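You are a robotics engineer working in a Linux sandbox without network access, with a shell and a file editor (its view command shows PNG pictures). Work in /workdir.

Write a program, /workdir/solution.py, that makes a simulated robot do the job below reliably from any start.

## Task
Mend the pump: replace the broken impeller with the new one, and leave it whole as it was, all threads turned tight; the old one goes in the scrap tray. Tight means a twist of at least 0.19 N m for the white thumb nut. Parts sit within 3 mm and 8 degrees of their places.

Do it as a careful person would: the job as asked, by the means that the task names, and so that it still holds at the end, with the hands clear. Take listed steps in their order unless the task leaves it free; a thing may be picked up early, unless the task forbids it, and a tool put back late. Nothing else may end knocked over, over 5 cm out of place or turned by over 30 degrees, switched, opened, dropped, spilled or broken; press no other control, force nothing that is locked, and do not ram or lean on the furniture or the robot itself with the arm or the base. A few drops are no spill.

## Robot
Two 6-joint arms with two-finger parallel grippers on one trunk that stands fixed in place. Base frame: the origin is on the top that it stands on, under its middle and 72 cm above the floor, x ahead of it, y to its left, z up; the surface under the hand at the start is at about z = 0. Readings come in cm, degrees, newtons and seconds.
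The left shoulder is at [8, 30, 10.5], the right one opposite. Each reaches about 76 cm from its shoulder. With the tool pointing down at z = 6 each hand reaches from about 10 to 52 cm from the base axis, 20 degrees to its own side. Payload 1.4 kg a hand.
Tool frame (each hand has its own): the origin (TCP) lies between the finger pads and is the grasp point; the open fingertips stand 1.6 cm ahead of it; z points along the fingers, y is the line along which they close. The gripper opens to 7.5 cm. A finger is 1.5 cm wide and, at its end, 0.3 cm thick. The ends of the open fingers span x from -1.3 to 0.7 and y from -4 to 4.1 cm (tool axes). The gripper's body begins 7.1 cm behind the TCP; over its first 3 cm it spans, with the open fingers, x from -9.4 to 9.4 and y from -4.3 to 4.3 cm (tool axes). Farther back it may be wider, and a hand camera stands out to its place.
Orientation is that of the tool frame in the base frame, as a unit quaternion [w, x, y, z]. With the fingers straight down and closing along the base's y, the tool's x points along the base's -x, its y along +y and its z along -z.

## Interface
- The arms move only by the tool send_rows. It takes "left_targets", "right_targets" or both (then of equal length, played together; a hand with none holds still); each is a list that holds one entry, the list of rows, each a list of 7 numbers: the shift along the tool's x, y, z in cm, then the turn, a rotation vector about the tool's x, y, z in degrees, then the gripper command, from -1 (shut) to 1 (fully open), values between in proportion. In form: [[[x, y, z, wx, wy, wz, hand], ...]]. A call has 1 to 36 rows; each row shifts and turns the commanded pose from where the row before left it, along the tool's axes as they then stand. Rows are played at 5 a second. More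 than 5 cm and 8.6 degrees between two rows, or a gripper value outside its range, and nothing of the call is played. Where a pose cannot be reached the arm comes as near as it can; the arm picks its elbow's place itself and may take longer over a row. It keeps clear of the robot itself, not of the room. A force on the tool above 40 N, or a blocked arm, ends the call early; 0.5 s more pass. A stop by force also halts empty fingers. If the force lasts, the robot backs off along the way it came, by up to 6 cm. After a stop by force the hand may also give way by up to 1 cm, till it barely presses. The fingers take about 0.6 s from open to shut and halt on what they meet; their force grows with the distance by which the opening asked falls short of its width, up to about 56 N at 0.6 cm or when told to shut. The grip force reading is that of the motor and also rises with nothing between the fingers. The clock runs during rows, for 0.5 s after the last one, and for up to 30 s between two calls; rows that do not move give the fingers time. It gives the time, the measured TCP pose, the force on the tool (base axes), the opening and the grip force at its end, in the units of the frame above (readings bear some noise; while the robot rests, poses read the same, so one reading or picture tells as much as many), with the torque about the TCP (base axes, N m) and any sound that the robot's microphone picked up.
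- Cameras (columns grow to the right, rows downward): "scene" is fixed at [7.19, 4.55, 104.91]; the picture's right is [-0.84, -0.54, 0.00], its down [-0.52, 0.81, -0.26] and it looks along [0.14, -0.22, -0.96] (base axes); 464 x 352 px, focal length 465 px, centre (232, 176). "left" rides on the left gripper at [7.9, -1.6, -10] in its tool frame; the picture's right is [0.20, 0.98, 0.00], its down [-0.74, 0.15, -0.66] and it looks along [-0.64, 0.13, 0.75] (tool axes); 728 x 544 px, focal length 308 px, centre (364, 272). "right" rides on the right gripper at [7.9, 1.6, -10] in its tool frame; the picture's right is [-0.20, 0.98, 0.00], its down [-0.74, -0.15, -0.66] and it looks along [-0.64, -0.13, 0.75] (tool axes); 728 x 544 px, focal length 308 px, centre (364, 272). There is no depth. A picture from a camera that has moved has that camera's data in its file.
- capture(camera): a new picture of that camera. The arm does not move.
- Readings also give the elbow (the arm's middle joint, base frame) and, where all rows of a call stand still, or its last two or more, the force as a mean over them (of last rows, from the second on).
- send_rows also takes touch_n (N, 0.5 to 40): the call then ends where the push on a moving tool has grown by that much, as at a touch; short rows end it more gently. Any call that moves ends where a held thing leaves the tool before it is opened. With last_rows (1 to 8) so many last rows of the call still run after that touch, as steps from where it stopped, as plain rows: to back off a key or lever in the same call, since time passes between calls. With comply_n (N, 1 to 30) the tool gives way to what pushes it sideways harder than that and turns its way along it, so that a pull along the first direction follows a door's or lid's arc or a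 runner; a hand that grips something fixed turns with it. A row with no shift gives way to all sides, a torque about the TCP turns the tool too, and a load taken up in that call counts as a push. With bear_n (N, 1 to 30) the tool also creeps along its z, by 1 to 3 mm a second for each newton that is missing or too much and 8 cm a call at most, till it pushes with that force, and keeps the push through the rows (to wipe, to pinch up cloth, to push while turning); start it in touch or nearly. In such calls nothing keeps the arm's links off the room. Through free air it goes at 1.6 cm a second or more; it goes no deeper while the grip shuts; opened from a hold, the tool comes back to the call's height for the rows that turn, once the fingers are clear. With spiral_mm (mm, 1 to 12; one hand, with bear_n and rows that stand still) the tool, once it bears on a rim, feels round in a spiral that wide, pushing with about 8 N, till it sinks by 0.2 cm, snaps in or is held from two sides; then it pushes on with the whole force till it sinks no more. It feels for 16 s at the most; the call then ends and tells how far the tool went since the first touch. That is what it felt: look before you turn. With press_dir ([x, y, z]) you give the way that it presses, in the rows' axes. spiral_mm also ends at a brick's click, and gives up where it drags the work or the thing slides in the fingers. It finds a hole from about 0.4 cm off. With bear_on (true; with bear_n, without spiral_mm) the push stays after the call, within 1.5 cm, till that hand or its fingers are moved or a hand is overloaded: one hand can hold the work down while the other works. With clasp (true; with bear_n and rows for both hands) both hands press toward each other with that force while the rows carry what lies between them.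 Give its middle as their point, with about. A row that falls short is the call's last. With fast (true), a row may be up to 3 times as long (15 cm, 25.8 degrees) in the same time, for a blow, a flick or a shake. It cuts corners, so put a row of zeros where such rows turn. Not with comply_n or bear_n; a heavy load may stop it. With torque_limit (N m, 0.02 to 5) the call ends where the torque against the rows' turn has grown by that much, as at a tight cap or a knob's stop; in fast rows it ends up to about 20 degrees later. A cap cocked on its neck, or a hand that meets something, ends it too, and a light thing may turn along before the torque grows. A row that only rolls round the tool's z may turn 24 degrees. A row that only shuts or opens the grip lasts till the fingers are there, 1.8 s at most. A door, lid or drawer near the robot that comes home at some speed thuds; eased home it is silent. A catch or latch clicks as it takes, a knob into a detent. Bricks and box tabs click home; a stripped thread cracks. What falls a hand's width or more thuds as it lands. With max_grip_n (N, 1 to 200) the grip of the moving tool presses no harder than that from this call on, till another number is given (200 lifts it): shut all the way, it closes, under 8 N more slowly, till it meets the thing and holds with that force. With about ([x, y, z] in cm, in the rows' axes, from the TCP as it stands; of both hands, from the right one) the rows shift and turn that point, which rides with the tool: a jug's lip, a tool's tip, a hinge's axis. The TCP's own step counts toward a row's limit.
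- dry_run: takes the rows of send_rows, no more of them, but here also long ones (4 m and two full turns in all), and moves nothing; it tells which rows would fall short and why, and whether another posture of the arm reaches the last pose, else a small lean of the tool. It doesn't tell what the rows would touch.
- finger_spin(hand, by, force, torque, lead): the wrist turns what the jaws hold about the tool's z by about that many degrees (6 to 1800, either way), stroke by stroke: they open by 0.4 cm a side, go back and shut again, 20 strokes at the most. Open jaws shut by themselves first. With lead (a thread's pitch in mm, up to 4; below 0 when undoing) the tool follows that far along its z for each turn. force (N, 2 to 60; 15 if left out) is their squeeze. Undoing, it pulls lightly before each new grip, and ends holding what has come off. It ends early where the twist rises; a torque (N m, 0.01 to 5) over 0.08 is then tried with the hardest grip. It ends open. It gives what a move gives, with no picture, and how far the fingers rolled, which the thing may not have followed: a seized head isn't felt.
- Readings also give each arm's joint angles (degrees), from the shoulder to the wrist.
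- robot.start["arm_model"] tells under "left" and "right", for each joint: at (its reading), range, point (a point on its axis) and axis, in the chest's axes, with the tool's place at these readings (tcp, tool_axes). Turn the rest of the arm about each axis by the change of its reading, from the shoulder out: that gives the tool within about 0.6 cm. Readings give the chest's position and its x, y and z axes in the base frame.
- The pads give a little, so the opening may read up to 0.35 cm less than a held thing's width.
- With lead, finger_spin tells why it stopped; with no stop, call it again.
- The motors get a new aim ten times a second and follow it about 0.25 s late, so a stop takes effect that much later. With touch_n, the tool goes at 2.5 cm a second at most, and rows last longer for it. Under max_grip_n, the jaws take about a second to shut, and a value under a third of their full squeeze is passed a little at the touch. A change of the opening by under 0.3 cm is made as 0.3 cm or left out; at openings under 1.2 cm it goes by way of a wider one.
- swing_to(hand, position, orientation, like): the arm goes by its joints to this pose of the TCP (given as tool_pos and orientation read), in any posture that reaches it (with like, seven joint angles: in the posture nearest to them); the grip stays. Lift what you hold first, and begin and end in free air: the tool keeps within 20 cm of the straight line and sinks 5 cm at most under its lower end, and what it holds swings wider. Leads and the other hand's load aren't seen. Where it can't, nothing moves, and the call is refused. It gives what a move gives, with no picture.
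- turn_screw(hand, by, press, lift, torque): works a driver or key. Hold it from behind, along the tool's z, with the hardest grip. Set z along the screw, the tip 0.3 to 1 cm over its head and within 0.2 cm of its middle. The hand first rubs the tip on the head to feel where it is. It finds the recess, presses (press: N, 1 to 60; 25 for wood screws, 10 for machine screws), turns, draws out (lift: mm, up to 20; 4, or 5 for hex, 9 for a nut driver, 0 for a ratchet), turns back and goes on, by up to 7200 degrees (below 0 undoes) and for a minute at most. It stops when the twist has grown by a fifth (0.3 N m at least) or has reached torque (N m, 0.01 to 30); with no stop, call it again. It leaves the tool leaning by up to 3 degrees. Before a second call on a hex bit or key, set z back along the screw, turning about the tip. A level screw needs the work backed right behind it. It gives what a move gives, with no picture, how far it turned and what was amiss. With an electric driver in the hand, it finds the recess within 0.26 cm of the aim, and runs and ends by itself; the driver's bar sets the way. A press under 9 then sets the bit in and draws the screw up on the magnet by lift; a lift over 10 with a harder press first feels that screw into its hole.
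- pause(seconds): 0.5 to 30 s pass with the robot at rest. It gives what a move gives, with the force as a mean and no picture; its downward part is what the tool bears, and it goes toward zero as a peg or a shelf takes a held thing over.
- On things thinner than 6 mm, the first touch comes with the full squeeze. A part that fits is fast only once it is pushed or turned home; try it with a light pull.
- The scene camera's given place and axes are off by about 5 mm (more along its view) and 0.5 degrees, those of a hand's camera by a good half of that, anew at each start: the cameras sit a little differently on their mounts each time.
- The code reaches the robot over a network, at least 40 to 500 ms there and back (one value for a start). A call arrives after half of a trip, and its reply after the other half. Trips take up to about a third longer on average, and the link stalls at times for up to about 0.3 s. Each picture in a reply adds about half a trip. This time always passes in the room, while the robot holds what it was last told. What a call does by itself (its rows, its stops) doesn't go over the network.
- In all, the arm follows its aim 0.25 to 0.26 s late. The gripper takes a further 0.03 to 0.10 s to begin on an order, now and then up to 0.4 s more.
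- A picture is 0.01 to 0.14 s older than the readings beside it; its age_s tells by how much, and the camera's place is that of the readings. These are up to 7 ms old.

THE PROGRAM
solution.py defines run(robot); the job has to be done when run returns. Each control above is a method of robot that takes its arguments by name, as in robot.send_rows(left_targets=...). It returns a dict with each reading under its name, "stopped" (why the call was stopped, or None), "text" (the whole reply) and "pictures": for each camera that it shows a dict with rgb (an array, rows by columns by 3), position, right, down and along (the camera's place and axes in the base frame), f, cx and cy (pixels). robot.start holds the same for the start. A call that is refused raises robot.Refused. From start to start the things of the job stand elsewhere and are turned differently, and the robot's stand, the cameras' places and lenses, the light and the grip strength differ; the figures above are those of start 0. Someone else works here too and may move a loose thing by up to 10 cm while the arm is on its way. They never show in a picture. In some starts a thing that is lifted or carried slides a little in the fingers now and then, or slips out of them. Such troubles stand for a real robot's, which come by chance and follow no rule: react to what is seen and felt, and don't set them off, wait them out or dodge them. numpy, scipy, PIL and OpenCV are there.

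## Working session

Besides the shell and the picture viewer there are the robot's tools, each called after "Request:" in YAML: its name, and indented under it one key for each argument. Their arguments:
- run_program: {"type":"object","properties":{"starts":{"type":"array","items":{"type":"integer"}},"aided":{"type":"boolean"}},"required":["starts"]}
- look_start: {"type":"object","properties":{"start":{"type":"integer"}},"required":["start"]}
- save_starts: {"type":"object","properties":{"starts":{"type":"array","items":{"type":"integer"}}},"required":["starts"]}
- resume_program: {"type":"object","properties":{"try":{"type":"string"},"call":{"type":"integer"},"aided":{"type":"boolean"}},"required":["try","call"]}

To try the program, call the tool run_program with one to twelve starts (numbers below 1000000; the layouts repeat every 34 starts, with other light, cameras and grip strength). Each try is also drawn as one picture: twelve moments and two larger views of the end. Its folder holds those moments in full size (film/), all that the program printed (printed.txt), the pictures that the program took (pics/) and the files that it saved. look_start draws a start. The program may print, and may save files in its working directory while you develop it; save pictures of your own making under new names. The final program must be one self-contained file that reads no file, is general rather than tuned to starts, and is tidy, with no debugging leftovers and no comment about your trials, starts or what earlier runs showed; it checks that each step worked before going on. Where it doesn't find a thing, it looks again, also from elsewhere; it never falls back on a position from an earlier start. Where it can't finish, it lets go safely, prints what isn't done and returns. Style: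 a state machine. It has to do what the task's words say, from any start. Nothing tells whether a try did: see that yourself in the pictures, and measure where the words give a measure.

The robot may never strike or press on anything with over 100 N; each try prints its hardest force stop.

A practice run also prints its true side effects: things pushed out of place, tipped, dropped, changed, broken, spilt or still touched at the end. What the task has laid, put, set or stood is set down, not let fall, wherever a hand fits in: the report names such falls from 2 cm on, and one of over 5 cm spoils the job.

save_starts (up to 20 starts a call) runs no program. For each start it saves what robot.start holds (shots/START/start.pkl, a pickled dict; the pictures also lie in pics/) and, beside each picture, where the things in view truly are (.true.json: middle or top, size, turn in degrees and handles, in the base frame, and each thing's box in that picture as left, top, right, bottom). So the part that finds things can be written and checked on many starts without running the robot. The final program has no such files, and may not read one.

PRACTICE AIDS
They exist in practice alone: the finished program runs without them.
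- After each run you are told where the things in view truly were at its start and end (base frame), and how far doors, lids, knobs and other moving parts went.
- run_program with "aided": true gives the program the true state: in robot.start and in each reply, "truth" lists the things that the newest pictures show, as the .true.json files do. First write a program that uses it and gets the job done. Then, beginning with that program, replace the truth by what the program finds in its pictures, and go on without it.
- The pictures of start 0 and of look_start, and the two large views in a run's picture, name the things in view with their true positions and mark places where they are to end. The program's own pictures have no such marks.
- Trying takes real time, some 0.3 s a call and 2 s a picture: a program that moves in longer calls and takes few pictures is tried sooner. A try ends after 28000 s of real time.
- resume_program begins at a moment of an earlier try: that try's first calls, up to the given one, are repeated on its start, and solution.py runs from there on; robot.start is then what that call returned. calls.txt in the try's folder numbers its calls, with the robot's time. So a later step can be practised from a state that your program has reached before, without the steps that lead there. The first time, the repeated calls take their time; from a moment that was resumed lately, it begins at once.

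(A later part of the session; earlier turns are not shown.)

Request:
run_program:
  starts: [467,469,470,471,473,415,462,450,459,443,455,475]
  aided: true

```text
start 467: the program ran to its end; ended at 754 s after 268 calls; force stops 0; side effects: none; picture: runs/032_start467/film.png
truly, at the start (base frame, cm): drain pump body middle [27.3, -12.8, 5.2], turned -90.0 degrees; new impeller middle [24.1, 13.9, 1.9], turned -106.0 degrees; grey pump cover middle [28.4, -12.8, 10.0], turned -90.0 degrees; white thumb nut middle [32.7, -12.8, 9.2], turned -90.0 degrees; white thumb nut middle [24.6, -8.1, 9.2], turned -90.0 degrees; white thumb nut middle [24.7, -17.5, 9.2], turned -90.0 degrees; scrap tray top [22.3, -40.5, 0.4], turned -60.0 degrees; blue spares tray middle [24.1, 13.9, 0.6], turned -106.0 degrees; scrap tray middle [22.3, -40.5, 1.3], turned -60.0 degrees; pump leaflet middle [59.7, -13.1, 13.3], turned -94.0 degrees
truly, at the end (base frame, cm): drain pump body middle [27.3, -12.8, 5.2], turned -89.0 degrees; new impeller middle [27.3, -12.8, 8.0], turned -150.0 degrees; grey pump cover middle [36.7, -24.7, 2.5], turned -116.0 degrees; orange shaft cap middle [32.8, -13.6, 1.6], turned 113.0 degrees; white thumb nut middle [48.6, -12.2, 0.8], turned 52.0 degrees; white thumb nut middle [41.4, -11.1, 0.8], turned -128.0 degrees; white thumb nut middle [34.2, 1.9, 0.8], turned 170.0 degrees; broken impeller middle [21.9, -39.4, 1.9], turned -99.0 degrees; scrap tray top [22.3, -40.5, 0.4], turned -60.0 degrees; scrap tray middle [22.3, -40.5, 1.3], turned -60.0 degrees; blue spares tray middle [24.1, 13.9, 0.6], turned -106.0 degrees; pump leaflet middle [59.7, -13.1, 13.3], turned -94.0 degrees
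plan (27.3, -12.8) [('thumb nut 1', 'out', 5.4), ('cover', 'out', 14)]
DROP ('thumb nut 1', 'out', 5.4) (32.15 -12.35 13.72 | 0.3 0.7 34.6)
take_off_nut: the thumb nut 1 slipped out of the fingers
DROP ('cover', 'out', 14) (35.47 -23.15 14.64 | -0.6 -0.3 13.4)
take_off_cover: the cover slipped out of the fingers
fit_cap: the fingers did not get the cap
fit_cap: the cap slipped out of the fingers
put_in_order: the fingers do not get at the cap
put_in_order: the fingers do not get at the cap
put_in_order: the fingers do not get at the cap
put_in_order: the fingers do not get at the cap
put_in_order: the fingers do not get at the cap
Stopped at fit_cap. Not done: thumb nut 1, thumb nut 2, thumb nut 3, cover, cap.

start 469: the program ran to its end; ended at 939 s after 324 calls; force stops 0; side effects: none; picture: runs/032_start469/film.png
truly, at the start (base frame, cm): drain pump body middle [26.1, -7.8, 5.2], turned -44.0 degrees; new impeller middle [26.2, 24.4, 1.9], turned -97.0 degrees; grey pump cover middle [26.9, -7.0, 10.0], turned -44.0 degrees; orange shaft cap middle [26.1, -7.8, 10.3], turned -44.0 degrees; white thumb nut middle [29.8, -3.9, 9.2], turned -44.0 degrees; white thumb nut middle [20.9, -6.5, 9.2], turned -44.0 degrees; white thumb nut middle [27.6, -12.9, 9.2], turned -44.0 degrees; scrap tray top [22.9, -31.5, 0.4], turned -97.0 degrees; blue spares tray middle [26.2, 24.4, 0.6], turned -97.0 degrees; scrap tray middle [22.9, -31.5, 1.3], turned -97.0 degrees; pump leaflet middle [59.2, -4.9, 13.3], turned -90.0 degrees
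truly, at the end (base frame, cm): drain pump body middle [26.0, -7.7, 5.2], turned -43.0 degrees; new impeller middle [26.0, -7.7, 8.0], turned -102.0 degrees; grey pump cover middle [40.0, -20.3, 2.1], turned -76.0 degrees; orange shaft cap middle [23.4, -31.5, 4.2], turned -29.0 degrees; white thumb nut middle [39.5, -2.4, 0.8], turned 35.0 degrees; white thumb nut middle [28.9, 3.9, 0.8], turned 58.0 degrees; white thumb nut middle [29.8, 7.7, 0.8], turned -165.0 degrees; broken impeller middle [23.4, -31.5, 1.9], turned -36.0 degrees; scrap tray top [22.9, -31.5, 0.4], turned -97.0 degrees; scrap tray middle [22.9, -31.5, 1.3], turned -97.0 degrees; blue spares tray middle [26.2, 24.4, 0.6], turned -97.0 degrees
plan (26.1, -7.8) [('thumb nut 2', 'out', 8), ('cap', 'out', 0)]
DROP ('thumb nut 2', 'out', 8) (22.60 0.62 13.90 | 1.1 -0.2 55.2)
take_off_nut: the thumb nut 2 slipped out of the fingers
DROP ('cap', 'out', 0) (26.59 -7.45 13.43 | 0.8 -0.4 48.4)
take_off_cap: the cap slipped out of the fingers
put_in_order: the cap is not where it was
fit_cap: the fingers do not get at the cap
fit_cap: the fingers do not get at the cap
fit_cap: the fingers do not get at the cap
fit_cap: the fingers do not get at the cap
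fit_cap: the fingers do not get at the cap
fit_cap: the fingers do not get at the cap
fit_cap: the fingers do not get at the cap
Stopped at fit_cap. Not done: thumb nut 1, thumb nut 2, thumb nut 3, cover, cap.

start 470: the program ran to its end; ended at 1486 s after 580 calls; force stops 0; side effects: none; picture: runs/032_start470/film.png
truly, at the start (base frame, cm): drain pump body middle [25.0, -5.0, 5.2], turned -42.0 degrees; new impeller middle [25.5, 24.4, 1.9], turned -86.0 degrees; grey pump cover middle [25.7, -4.2, 10.0], turned -42.0 degrees; orange shaft cap middle [25.0, -5.0, 10.3], turned -42.0 degrees; white thumb nut middle [28.6, -1.0, 9.2], turned -42.0 degrees; white thumb nut middle [19.7, -3.9, 9.2], turned -42.0 degrees; white thumb nut middle [26.6, -10.2, 9.2], turned -42.0 degrees; broken impeller middle [25.0, -5.0, 8.0], turned -42.0 degrees; scrap tray top [24.5, -29.4, 0.4], turned -77.0 degrees; blue spares tray middle [25.5, 24.4, 0.6], turned -86.0 degrees; scrap tray middle [24.5, -29.4, 1.3], turned -77.0 degrees; pump leaflet middle [59.6, -4.2, 13.3], turned -92.0 degrees
truly, at the end (base frame, cm): drain pump body middle [24.7, -5.1, 5.2], turned -39.0 degrees; new impeller middle [24.7, -5.1, 8.0], turned -99.0 degrees; grey pump cover middle [25.4, -4.4, 10.0], turned -40.0 degrees; orange shaft cap middle [24.7, -5.1, 10.3], turned -42.0 degrees; white thumb nut middle [28.1, -0.9, 9.2], turned -80.0 degrees; white thumb nut middle [19.4, -4.2, 9.2], turned -68.0 degrees; white thumb nut middle [26.6, -10.2, 9.2], turned -94.0 degrees; broken impeller middle [24.1, -29.0, 1.9], turned -91.0 degrees; scrap tray top [24.5, -29.4, 0.4], turned -77.0 degrees; scrap tray middle [24.5, -29.4, 1.3], turned -77.0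 degrees; blue spares tray middle [25.5, 24.4, 0.6], turned -86.0 degrees
plan (25.0, -5.0) [('thumb nut 3', 'out', 11), ('old impeller', 'out', 14)]
DROP ('thumb nut 3', 'out', 11) (29.49 5.42 13.97 | 0.5 -0.1 23.5)
take_off_nut: the thumb nut 3 slipped out of the fingers
DROP ('old impeller', 'out', 14) (28.25 -19.11 12.58 | -0.6 0.6 57.0)
scrap_old_impeller: the old impeller slipped out of the fingers
fit_cover: the cover has slid in the fingers
The pump is mended.

start 471: the program ran to its end; ended at 939 s after 365 calls; force stops 0; side effects: none; picture: runs/032_start471/film.png
truly, at the start (base frame, cm): drain pump body middle [21.5, -5.2, 5.2], turned -83.0 degrees; new impeller middle [23.4, 23.0, 1.9], turned -118.0 degrees; grey pump cover middle [22.6, -5.1, 10.0], turned -83.0 degrees; orange shaft cap middle [21.5, -5.2, 10.3], turned -83.0 degrees; white thumb nut middle [26.8, -4.6, 9.2], turned -83.0 degrees; white thumb nut middle [18.3, -0.9, 9.2], turned -83.0 degrees; white thumb nut middle [19.3, -10.2, 9.2], turned -83.0 degrees; scrap tray top [25.9, -29.1, 0.4], turned -59.0 degrees; blue spares tray middle [23.4, 23.0, 0.6], turned -118.0 degrees; scrap tray middle [25.9, -29.1, 1.3], turned -59.0 degrees; pump leaflet middle [57.3, -5.1, 13.3], turned -90.0 degrees
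truly, at the end (base frame, cm): drain pump body middle [21.2, -5.6, 5.2], turned -83.0 degrees; new impeller middle [21.2, -5.6, 8.0], turned 158.0 degrees; grey pump cover middle [34.4, 9.8, 3.5], turned -19.0 degrees; orange shaft cap middle [21.2, -5.6, 10.3], turned -85.0 degrees; white thumb nut middle [35.8, -10.2, 0.8], turned -172.0 degrees; broken impeller middle [26.1, -29.0, 1.9], turned -99.0 degrees; scrap tray top [25.9, -29.1, 0.4], turned -59.0 degrees; pump leaflet middle [57.3, -5.1, 13.3], turned -90.0 degrees; blue spares tray middle [23.4, 23.0, 0.6], turned -118.0 degrees; scrap tray middle [25.9, -29.1, 1.3], turned -59.0 degrees
plan (21.5, -5.2) [('cover', 'out', 4)]
DROP ('cover', 'out', 4) (25.91 -2.07 14.35 | 0.6 -0.5 64.3)
take_off_cover: the cover slipped out of the fingers
fit_cover: the cover is not where it was
fit_cover: the fingers did not get the cover
fit_cover: the right arm was stopped: right hand out of reach, approached as far as the arm can
fit_cover: the right arm was stopped: right hand out of reach, approached as far as the arm can
fit_cover: the right arm was stopped: right hand out of reach, approached as far as the arm can
fit_cover: the right arm was stopped: right hand out of reach, approached as far as the arm can
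fit_cover: the right arm was stopped: right hand out of reach, approached as far as the arm can
Stopped at fit_cover. Not done: thumb nut 1, thumb nut 2, thumb nut 3, cover.

start 473: the program ran to its end; ended at 1656 s after 670 calls; force stops 0; side effects: none; picture: runs/032_start473/film.png
truly, at the start (base frame, cm): drain pump body middle [25.9, -4.2, 5.2], turned -88.0 degrees; new impeller middle [25.2, 23.3, 1.9], turned -77.0 degrees; grey pump cover middle [27.0, -4.1, 10.0], turned -88.0 degrees; orange shaft cap middle [25.9, -4.2, 10.3], turned -88.0 degrees; white thumb nut middle [31.3, -4.0, 9.2], turned -88.0 degrees; white thumb nut middle [23.1, 0.4, 9.2], turned -88.0 degrees; white thumb nut middle [23.4, -8.9, 9.2], turned -88.0 degrees; scrap tray top [24.1, -28.2, 0.4], turned -73.0 degrees; blue spares tray middle [25.2, 23.3, 0.6], turned -77.0 degrees; scrap tray middle [24.1, -28.2, 1.3], turned -73.0 degrees; pump leaflet middle [58.4, -5.2, 13.3], turned -85.0 degrees
truly, at the end (base frame, cm): drain pump body middle [23.6, -3.3, 5.2], turned -78.0 degrees; new impeller middle [23.6, -3.4, 8.0], turned -78.0 degrees; grey pump cover middle [24.6, -3.2, 10.0], turned -79.0 degrees; orange shaft cap middle [23.6, -3.3, 10.3], turned -79.0 degrees; white thumb nut middle [28.9, -2.3, 9.2], turned -146.0 degrees; white thumb nut middle [20.0, 0.7, 9.2], turned -113.0 degrees; white thumb nut middle [21.9, -8.5, 9.2], turned -128.0 degrees; broken impeller middle [24.3, -28.0, 1.9], turned -77.0 degrees; scrap tray top [24.1, -28.2, 0.4], turned -73.0 degrees; scrap tray middle [24.1, -28.2, 1.3], turned -73.0 degrees; blue spares tray middle [25.2, 23.3, 0.6], turned -77.0 degrees
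plan (25.9, -4.2) [('new impeller', 'in', 3), ('thumb nut 2', 'in', 3)]
DROP ('new impeller', 'in', 3) (28.25 -3.40 14.73 | 0.3 0.7 46.9)
fit_new_impeller: the new impeller slipped out of the fingers
screw_on_nut: the fingers did not get thumb nut 1
DROP ('thumb nut 2', 'in', 3) (20.40 0.11 13.66 | -0.7 0.0 72.6)
screw_on_nut: the thumb nut 2 slipped out of the fingers
screw_on_nut: the right arm was stopped: right hand out of reach, approached as far as the arm can
The pump is mended.

start 415: the program ran to its end; ended at 798 s after 320 calls; force stops 2, the hardest at 47 N; side effects: none; picture: runs/032_start415/film.png
truly, at the start (base frame, cm): drain pump body middle [29.8, -14.3, 5.2], turned -126.0 degrees; new impeller middle [23.8, 13.0, 1.9], turned -92.0 degrees; grey pump cover middle [30.7, -14.9, 10.0], turned -126.0 degrees; white thumb nut middle [34.2, -17.5, 9.2], turned -126.0 degrees; white thumb nut middle [30.4, -8.9, 9.2], turned -126.0 degrees; white thumb nut middle [24.9, -16.4, 9.2], turned -126.0 degrees; scrap tray top [25.5, -38.6, 0.4], turned -74.0 degrees; blue spares tray middle [23.8, 13.0, 0.6], turned -92.0 degrees; scrap tray middle [25.5, -38.6, 1.3], turned -74.0 degrees; pump leaflet middle [56.5, -11.7, 13.3], turned -78.0 degrees
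truly, at the end (base frame, cm): drain pump body middle [29.3, -14.6, 5.2], turned -124.0 degrees; new impeller middle [29.3, -14.6, 8.0], turned -128.0 degrees; grey pump cover middle [17.5, -4.5, 2.1], turned -91.0 degrees; orange shaft cap middle [31.8, -14.8, 7.6], turned 151.0 degrees; white thumb nut middle [36.8, -26.6, 0.8], turned 158.0 degrees; white thumb nut middle [37.2, -34.2, 0.8], turned 108.0 degrees; white thumb nut middle [36.0, -1.3, 0.8], turned 106.0 degrees; broken impeller middle [25.2, -36.5, 1.9], turned -137.0 degrees; scrap tray top [25.5, -38.6, 0.4], turned -74.0 degrees; scrap tray middle [25.5, -38.6, 1.3], turned -74.0 degrees; blue spares tray middle [23.8, 13.0, 0.6], turned -92.0 degrees; pump leaflet middle [56.5, -11.7, 13.3], turned -78.0 degrees
plan (29.8, -14.3) [('cap', 'in', 2.5), ('thumb nut 1', 'out', 14)]
DROP ('thumb nut 1', 'out', 14) (37.33 -26.59 12.05 | -0.3 0.3 25.9)
take_off_nut: the thumb nut 1 slipped out of the fingers
DROP ('cap', 'in', 2.5) (31.30 -15.16 13.39 | 0.2 0.1 30.5)
fit_cap: the cap slipped out of the fingers
put_in_order: the right arm was stopped: stopped in row 9 (right hand): the force on the tool passed its limit at 47 N (the readings are from after the stop); the commanded pose is now the measured on
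put_in_order: the right arm was stopped: stopped in row 10 (right hand): the force on the tool passed its limit at 46 N (the readings are from after the stop); the commanded pose is now the measured o
put_in_order: the cap is not where it was
put_in_order: the cap is not where it was
put_in_order: the cap is not where it was
put_in_order: the cap is not where it was
Stopped at fit_cap. Not done: thumb nut 1, thumb nut 2, thumb nut 3, cover, cap.

start 462: the program ran to its end; ended at 1185 s after 393 calls; force stops 0; side effects: none; picture: runs/032_start462/film.png
truly, at the start (base frame, cm): drain pump body middle [20.9, -7.8, 5.2], turned -129.0 degrees; new impeller middle [23.9, 18.1, 1.9], turned -92.0 degrees; grey pump cover middle [21.7, -8.5, 10.0], turned -129.0 degrees; orange shaft cap middle [20.9, -7.8, 10.3], turned -129.0 degrees; white thumb nut middle [25.1, -11.2, 9.2], turned -129.0 degrees; white thumb nut middle [21.8, -2.5, 9.2], turned -129.0 degrees; white thumb nut middle [15.8, -9.7, 9.2], turned -129.0 degrees; scrap tray top [21.9, -34.4, 0.4], turned -96.0 degrees; blue spares tray middle [23.9, 18.1, 0.6], turned -92.0 degrees; scrap tray middle [21.9, -34.4, 1.3], turned -96.0 degrees; pump leaflet middle [56.6, -8.6, 13.3], turned -94.0 degrees
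truly, at the end (base frame, cm): 
plan (20.9, -7.8) [('cover', 'in', 9), ('thumb nut 3', 'out', 7)]
DROP ('thumb nut 3', 'out', 7) (25.37 -14.03 13.95 | -0.2 0.3 40.2)
take_off_nut: the thumb nut 3 slipped out of the fingers
DROP ('cover', 'in', 9) (28.11 -12.12 14.45 | 0.5 0.1 38.9)
fit_cover: the cover slipped out of the fingers
put_in_order: the right arm was stopped: right hand out of reach, approached as far as the arm can
put_in_order: the right arm was stopped: right hand out of reach, approached as far as the arm can
put_in_order: the cover is not where it was
fit_cover: the fingers did not get the cover
fit_cover: the left arm was stopped: left hand out of reach, approached as far as the arm can
fit_cover: the left arm was stopped: left hand out of reach, approached as far as the arm can
Stopped at fit_cover. Not done: thumb nut 1, thumb nut 2, thumb nut 3, cover.

start 450: the program ran to its end; ended at 1147 s after 413 calls; force stops 0; side effects: none; picture: runs/032_start450/film.png
truly, at the start (base frame, cm): drain pump body middle [24.1, 19.6, 5.2], turned -26.0 degrees; new impeller middle [25.7, 44.4, 1.9], turned -100.0 degrees; grey pump cover middle [24.6, 20.6, 10.0], turned -26.0 degrees; orange shaft cap middle [24.1, 19.6, 10.3], turned -26.0 degrees; white thumb nut middle [26.5, 24.4, 9.2], turned -26.0 degrees; white thumb nut middle [18.7, 19.2, 9.2], turned -26.0 degrees; white thumb nut middle [27.2, 15.1, 9.2], turned -26.0 degrees; scrap tray top [23.9, -9.6, 0.4], turned -118.0 degrees; pump leaflet middle [59.7, 16.6, 13.3], turned -86.0 degrees; blue spares tray middle [25.7, 44.4, 0.6], turned -100.0 degrees; scrap tray middle [23.9, -9.6, 1.3], turned -118.0 degrees
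truly, at the end (base frame, cm): drain pump body middle [23.8, 19.5, 5.2], turned -24.0 degrees; grey pump cover middle [24.2, 20.6, 10.0], turned -25.0 degrees; orange shaft cap middle [23.8, 19.5, 10.3], turned -24.0 degrees; white thumb nut middle [22.6, 5.2, 1.3], turned -96.0 degrees; white thumb nut middle [37.4, 27.6, 0.8], turned -85.0 degrees; white thumb nut middle [37.7, 35.1, 0.8], turned -36.0 degrees; broken impeller middle [24.5, -9.3, 1.9], turned 27.0 degrees; scrap tray top [23.9, -9.6, 0.4], turned -118.0 degrees; blue spares tray middle [25.7, 44.4, 0.6], turned -100.0 degrees; scrap tray middle [23.9, -9.6, 1.3], turned -118.0 degrees; pump leaflet middle [59.7, 16.6, 13.3], turned -86.0 degrees
plan (24.1, 19.6) [('old impeller', 'out', 6), ('thumb nut 1', 'out', 9)]
DROP ('thumb nut 1', 'out', 9) (25.37 9.85 13.95 | -0.3 -0.1 -16.7)
take_off_nut: the thumb nut 1 slipped out of the fingers
DROP ('old impeller', 'out', 6) (25.57 15.02 14.67 | 0.5 -0.1 -36.5)
scrap_old_impeller: the old impeller slipped out of the fingers
screw_on_nut: the thumb nut 1 is not where it was
screw_on_nut: the thumb nut 1 is not where it was
screw_on_nut: the thumb nut 1 is not where it was
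screw_on_nut: the thumb nut 1 is not where it was
put_in_order: the fingers do not get at the thumb nut 1
put_in_order: the fingers do not get at the thumb nut 1
put_in_order: the fingers do not get at the thumb nut 1
Stopped at screw_on_nut. Not done: thumb nut 1, thumb nut 2, thumb nut 3.

start 459: the program ran to its end; ended at 563 s after 204 calls; force stops 0; side effects: none; picture: runs/032_start459/film.png
truly, at the start (base frame, cm): drain pump body middle [35.1, 18.8, 5.2], turned -113.0 degrees; new impeller middle [25.7, 44.4, 1.9], turned -78.0 degrees; grey pump cover middle [36.1, 18.4, 10.0], turned -113.0 degrees; orange shaft cap middle [35.1, 18.8, 10.3], turned -113.0 degrees; white thumb nut middle [40.0, 16.7, 9.2], turned -113.0 degrees; white thumb nut middle [34.4, 24.2, 9.2], turned -113.0 degrees; white thumb nut middle [30.7, 15.6, 9.2], turned -113.0 degrees; scrap tray top [25.8, -9.8, 0.4], turned -115.0 degrees; blue spares tray middle [25.7, 44.4, 0.6], turned -78.0 degrees; pump leaflet middle [59.4, 13.9, 13.3], turned -94.0 degrees; scrap tray middle [25.8, -9.8, 1.3], turned -115.0 degrees
truly, at the end (base frame, cm): drain pump body middle [35.1, 18.9, 5.2], turned -114.0 degrees; new impeller middle [25.7, 44.4, 1.9], turned -78.0 degrees; grey pump cover middle [16.9, 7.1, 2.1], turned -157.0 degrees; orange shaft cap middle [39.0, 12.5, 1.6], turned -115.0 degrees; white thumb nut middle [28.3, 6.6, 0.8], turned 176.0 degrees; white thumb nut middle [37.5, 33.3, 0.8], turned -25.0 degrees; white thumb nut middle [43.5, 30.6, 0.8], turned -56.0 degrees; broken impeller middle [35.1, 18.9, 8.0], turned -114.0 degrees; scrap tray top [25.8, -9.8, 0.4], turned -115.0 degrees; blue spares tray middle [25.7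, 44.4, 0.6], turned -78.0 degrees; scrap tray middle [25.8, -9.8, 1.3], turned -115.0 degrees; pump leaflet middle [59.4, 13.9, 13.3], turned -94.0 degrees
plan (35.1, 18.8) [('cap', 'out', 6), ('new impeller', 'in', 9)]
DROP ('cap', 'out', 6) (35.99 13.89 13.33 | -0.6 -0.6 -21.7)
take_off_cap: the cap slipped out of the fingers
put_in_order: the cap is not where it was
put_in_order: the right arm was stopped: right hand out of reach, approached as far as the arm can
put_in_order: the right arm was stopped: right hand out of reach, approached as far as the arm can
put_in_order: the right arm was stopped: right hand out of reach, approached as far as the arm can
put_in_order: the right arm was stopped: right hand out of reach, approached as far as the arm can
put_in_order: the right arm was stopped: right hand out of reach, approached as far as the arm can
Stopped at take_off_cap. Not done: thumb nut 1, thumb nut 2, thumb nut 3, cover, cap, old impeller, new impeller.

start 443: the program ran to its end; ended at 1626 s after 620 calls; force stops 0; side effects: none; picture: runs/032_start443/film.png
truly, at the start (base frame, cm): drain pump body middle [18.2, -6.4, 5.2], turned -78.0 degrees; new impeller middle [24.4, 23.9, 1.9], turned -111.0 degrees; grey pump cover middle [19.3, -6.2, 10.0], turned -78.0 degrees; orange shaft cap middle [18.2, -6.4, 10.3], turned -78.0 degrees; white thumb nut middle [23.5, -5.3, 9.2], turned -78.0 degrees; white thumb nut middle [14.6, -2.4, 9.2], turned -78.0 degrees; white thumb nut middle [16.5, -11.5, 9.2], turned -78.0 degrees; broken impeller middle [18.2, -6.4, 8.0], turned -78.0 degrees; scrap tray top [22.5, -31.7, 0.4], turned -72.0 degrees; blue spares tray middle [24.4, 23.9, 0.6], turned -111.0 degrees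; scrap tray middle [22.5, -31.7, 1.3], turned -72.0 degrees; pump leaflet middle [59.7, -2.0, 13.3], turned -88.0 degrees
truly, at the end (base frame, cm): drain pump body middle [17.6, -5.4, 5.2], turned -82.0 degrees; new impeller middle [17.6, -5.4, 8.0], turned -80.0 degrees; grey pump cover middle [18.6, -5.3, 10.0], turned -82.0 degrees; orange shaft cap middle [17.6, -5.4, 10.3], turned 30.0 degrees; white thumb nut middle [22.9, -4.6, 9.2], turned 176.0 degrees; white thumb nut middle [14.3, -1.1, 9.2], turned -117.0 degrees; white thumb nut middle [15.6, -10.4, 9.2], turned -123.0 degrees; broken impeller middle [23.1, -31.5, 1.9], turned -97.0 degrees; scrap tray top [22.5, -31.7, 0.4], turned -72.0 degrees; scrap tray middle [22.5, -31.7, 1.3], turned -72.0 degrees; blue spares tray middle [24.4, 23.9, 0.6], turned -111.0 degrees
plan (18.2, -6.4) [('thumb nut 1', 'out', 12), ('thumb nut 2', 'out', 12), ('cap', 'out', 12)]
DROP ('thumb nut 1', 'out', 12) (30.81 -6.12 14.55 | 1.1 -0.3 73.4)
take_off_nut: the thumb nut 1 slipped out of the fingers
DROP ('thumb nut 2', 'out', 12) (28.97 0.82 14.61 | 1.3 -0.2 104.2)
take_off_nut: the thumb nut 2 slipped out of the fingers
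DROP ('cap', 'out', 12) (32.05 -4.65 13.34 | 1.0 -0.6 44.7)
take_off_cap: the cap slipped out of the fingers
screw_on_nut: the thumb nut 1 slipped out of the fingers
The pump is mended.

start 455: the program ran to its end; ended at 885 s after 303 calls; force stops 0; side effects: none; picture: runs/032_start455/film.png
truly, at the start (base frame, cm): drain pump body middle [27.0, -11.5, 5.2], turned -81.0 degrees; new impeller middle [25.7, 13.4, 1.9], turned -89.0 degrees; grey pump cover middle [28.1, -11.4, 10.0], turned -81.0 degrees; orange shaft cap middle [27.0, -11.5, 10.3], turned -81.0 degrees; white thumb nut middle [32.3, -10.7, 9.2], turned -81.0 degrees; white thumb nut middle [23.6, -7.4, 9.2], turned -81.0 degrees; white thumb nut middle [25.1, -16.6, 9.2], turned -81.0 degrees; scrap tray top [23.9, -41.2, 0.4], turned -79.0 degrees; blue spares tray middle [25.7, 13.4, 0.6], turned -89.0 degrees; scrap tray middle [23.9, -41.2, 1.3], turned -79.0 degrees; pump leaflet middle [56.2, -12.2, 13.3], turned -95.0 degrees
truly, at the end (base frame, cm): drain pump body middle [27.1, -11.4, 5.2], turned -81.0 degrees; new impeller middle [25.7, 13.4, 1.9], turned -89.0 degrees; grey pump cover middle [28.2, -11.2, 10.0], turned -82.0 degrees; orange shaft cap middle [27.1, -11.4, 10.3], turned -81.0 degrees; white thumb nut middle [35.7, -24.9, 0.8], turned 175.0 degrees; white thumb nut middle [28.5, -26.5, 0.8], turned 161.0 degrees; white thumb nut middle [17.0, 0.4, 0.8], turned -127.0 degrees; scrap tray middle [23.9, -41.2, 1.3], turned -79.0 degrees; blue spares tray middle [25.7, 13.4, 0.6], turned -89.0 degrees; pump leaflet middle [56.2, -12.2, 13.3], turned -95.0 degrees
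plan (27.0, -11.5) [('cover', 'out', 0), ('cap', 'in', 9)]
DROP ('cover', 'out', 0) (27.38 -11.30 14.39 | -0.4 -1.1 41.2)
take_off_cover: the cover slipped out of the fingers
take_off_cap: the pump is not where it was
get_ready: the right camera does not find the pump
get_ready: the right camera does not find the pump
get_ready: the right camera does not find the pump
get_ready: the right camera does not find the pump
get_ready: the right camera does not find the pump
get_ready: the right camera does not find the pump
Stopped at take_off_cap. Not done: thumb nut 1, thumb nut 2, thumb nut 3, cover, cap, old impeller, new impeller.

start 475: the program ran to its end; ended at 1617 s after 665 calls; force stops 3, the hardest at 57 N; side effects: none; picture: runs/032_start475/film.png
truly, at the start (base frame, cm): drain pump body middle [35.8, -16.1, 5.2], turned -84.0 degrees; new impeller middle [23.3, 13.3, 1.9], turned -94.0 degrees; grey pump cover middle [36.9, -16.0, 10.0], turned -84.0 degrees; orange shaft cap middle [35.8, -16.1, 10.3], turned -84.0 degrees; white thumb nut middle [41.1, -15.6, 9.2], turned -84.0 degrees; white thumb nut middle [32.6, -11.7, 9.2], turned -84.0 degrees; white thumb nut middle [33.5, -21.0, 9.2], turned -84.0 degrees; blue spares tray middle [23.3, 13.3, 0.6], turned -94.0 degrees; pump leaflet middle [56.5, -13.6, 13.3], turned -95.0 degrees; scrap tray middle [23.1, -39.4, 1.3], turned -125.0 degrees
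truly, at the end (base frame, cm): drain pump body middle [28.1, -17.3, 5.2], turned -3.0 degrees; grey pump cover middle [28.3, -16.2, 10.0], turned -3.0 degrees; orange shaft cap middle [28.1, -17.3, 10.3], turned -3.0 degrees; white thumb nut middle [28.4, -11.9, 9.2], turned 23.0 degrees; white thumb nut middle [23.3, -19.8, 9.2], turned -42.0 degrees; white thumb nut middle [32.6, -20.3, 9.2], turned 32.0 degrees; broken impeller middle [24.0, -37.9, 1.9], turned -95.0 degrees; scrap tray top [23.1, -39.4, 0.4], turned -125.0 degrees; scrap tray middle [23.1, -39.4, 1.3], turned -125.0 degrees; blue spares tray middle [23.3, 13.3, 0.6], turned -94.0 degrees; pump leaflet middle [56.5, -13.6, 13.3], turned -95.0 degrees
plan (35.8, -16.1) [('old impeller', 'out', 0), ('thumb nut 3', 'in', 8)]
DROP ('old impeller', 'out', 0) (36.12 -16.09 14.78 | -0.3 -0.9 24.8)
scrap_old_impeller: the old impeller slipped out of the fingers
screw_on_nut: the right arm was stopped: right hand out of reach, approached as far as the arm can
DROP ('thumb nut 3', 'in', 8) (28.51 -18.26 13.98 | -1.1 -0.0 9.1)
screw_on_nut: the thumb nut 3 slipped out of the fingers
screw_on_nut: the right arm was stopped: stopped in row 8 (right hand): the force on the tool passed its limit at 57 N (the readings are from after the stop); the commanded pose is now the measured on
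screw_on_nut: the right arm was stopped: stopped in row 12 (right hand): the force on the tool passed its limit at 40 N (the readings are from after the stop); the commanded pose is now the measured o
screw_on_nut: the right hand is held up
screw_on_nut: the pump is not where it was
get_ready: the right camera does not find the pump
The pump is mended.
```

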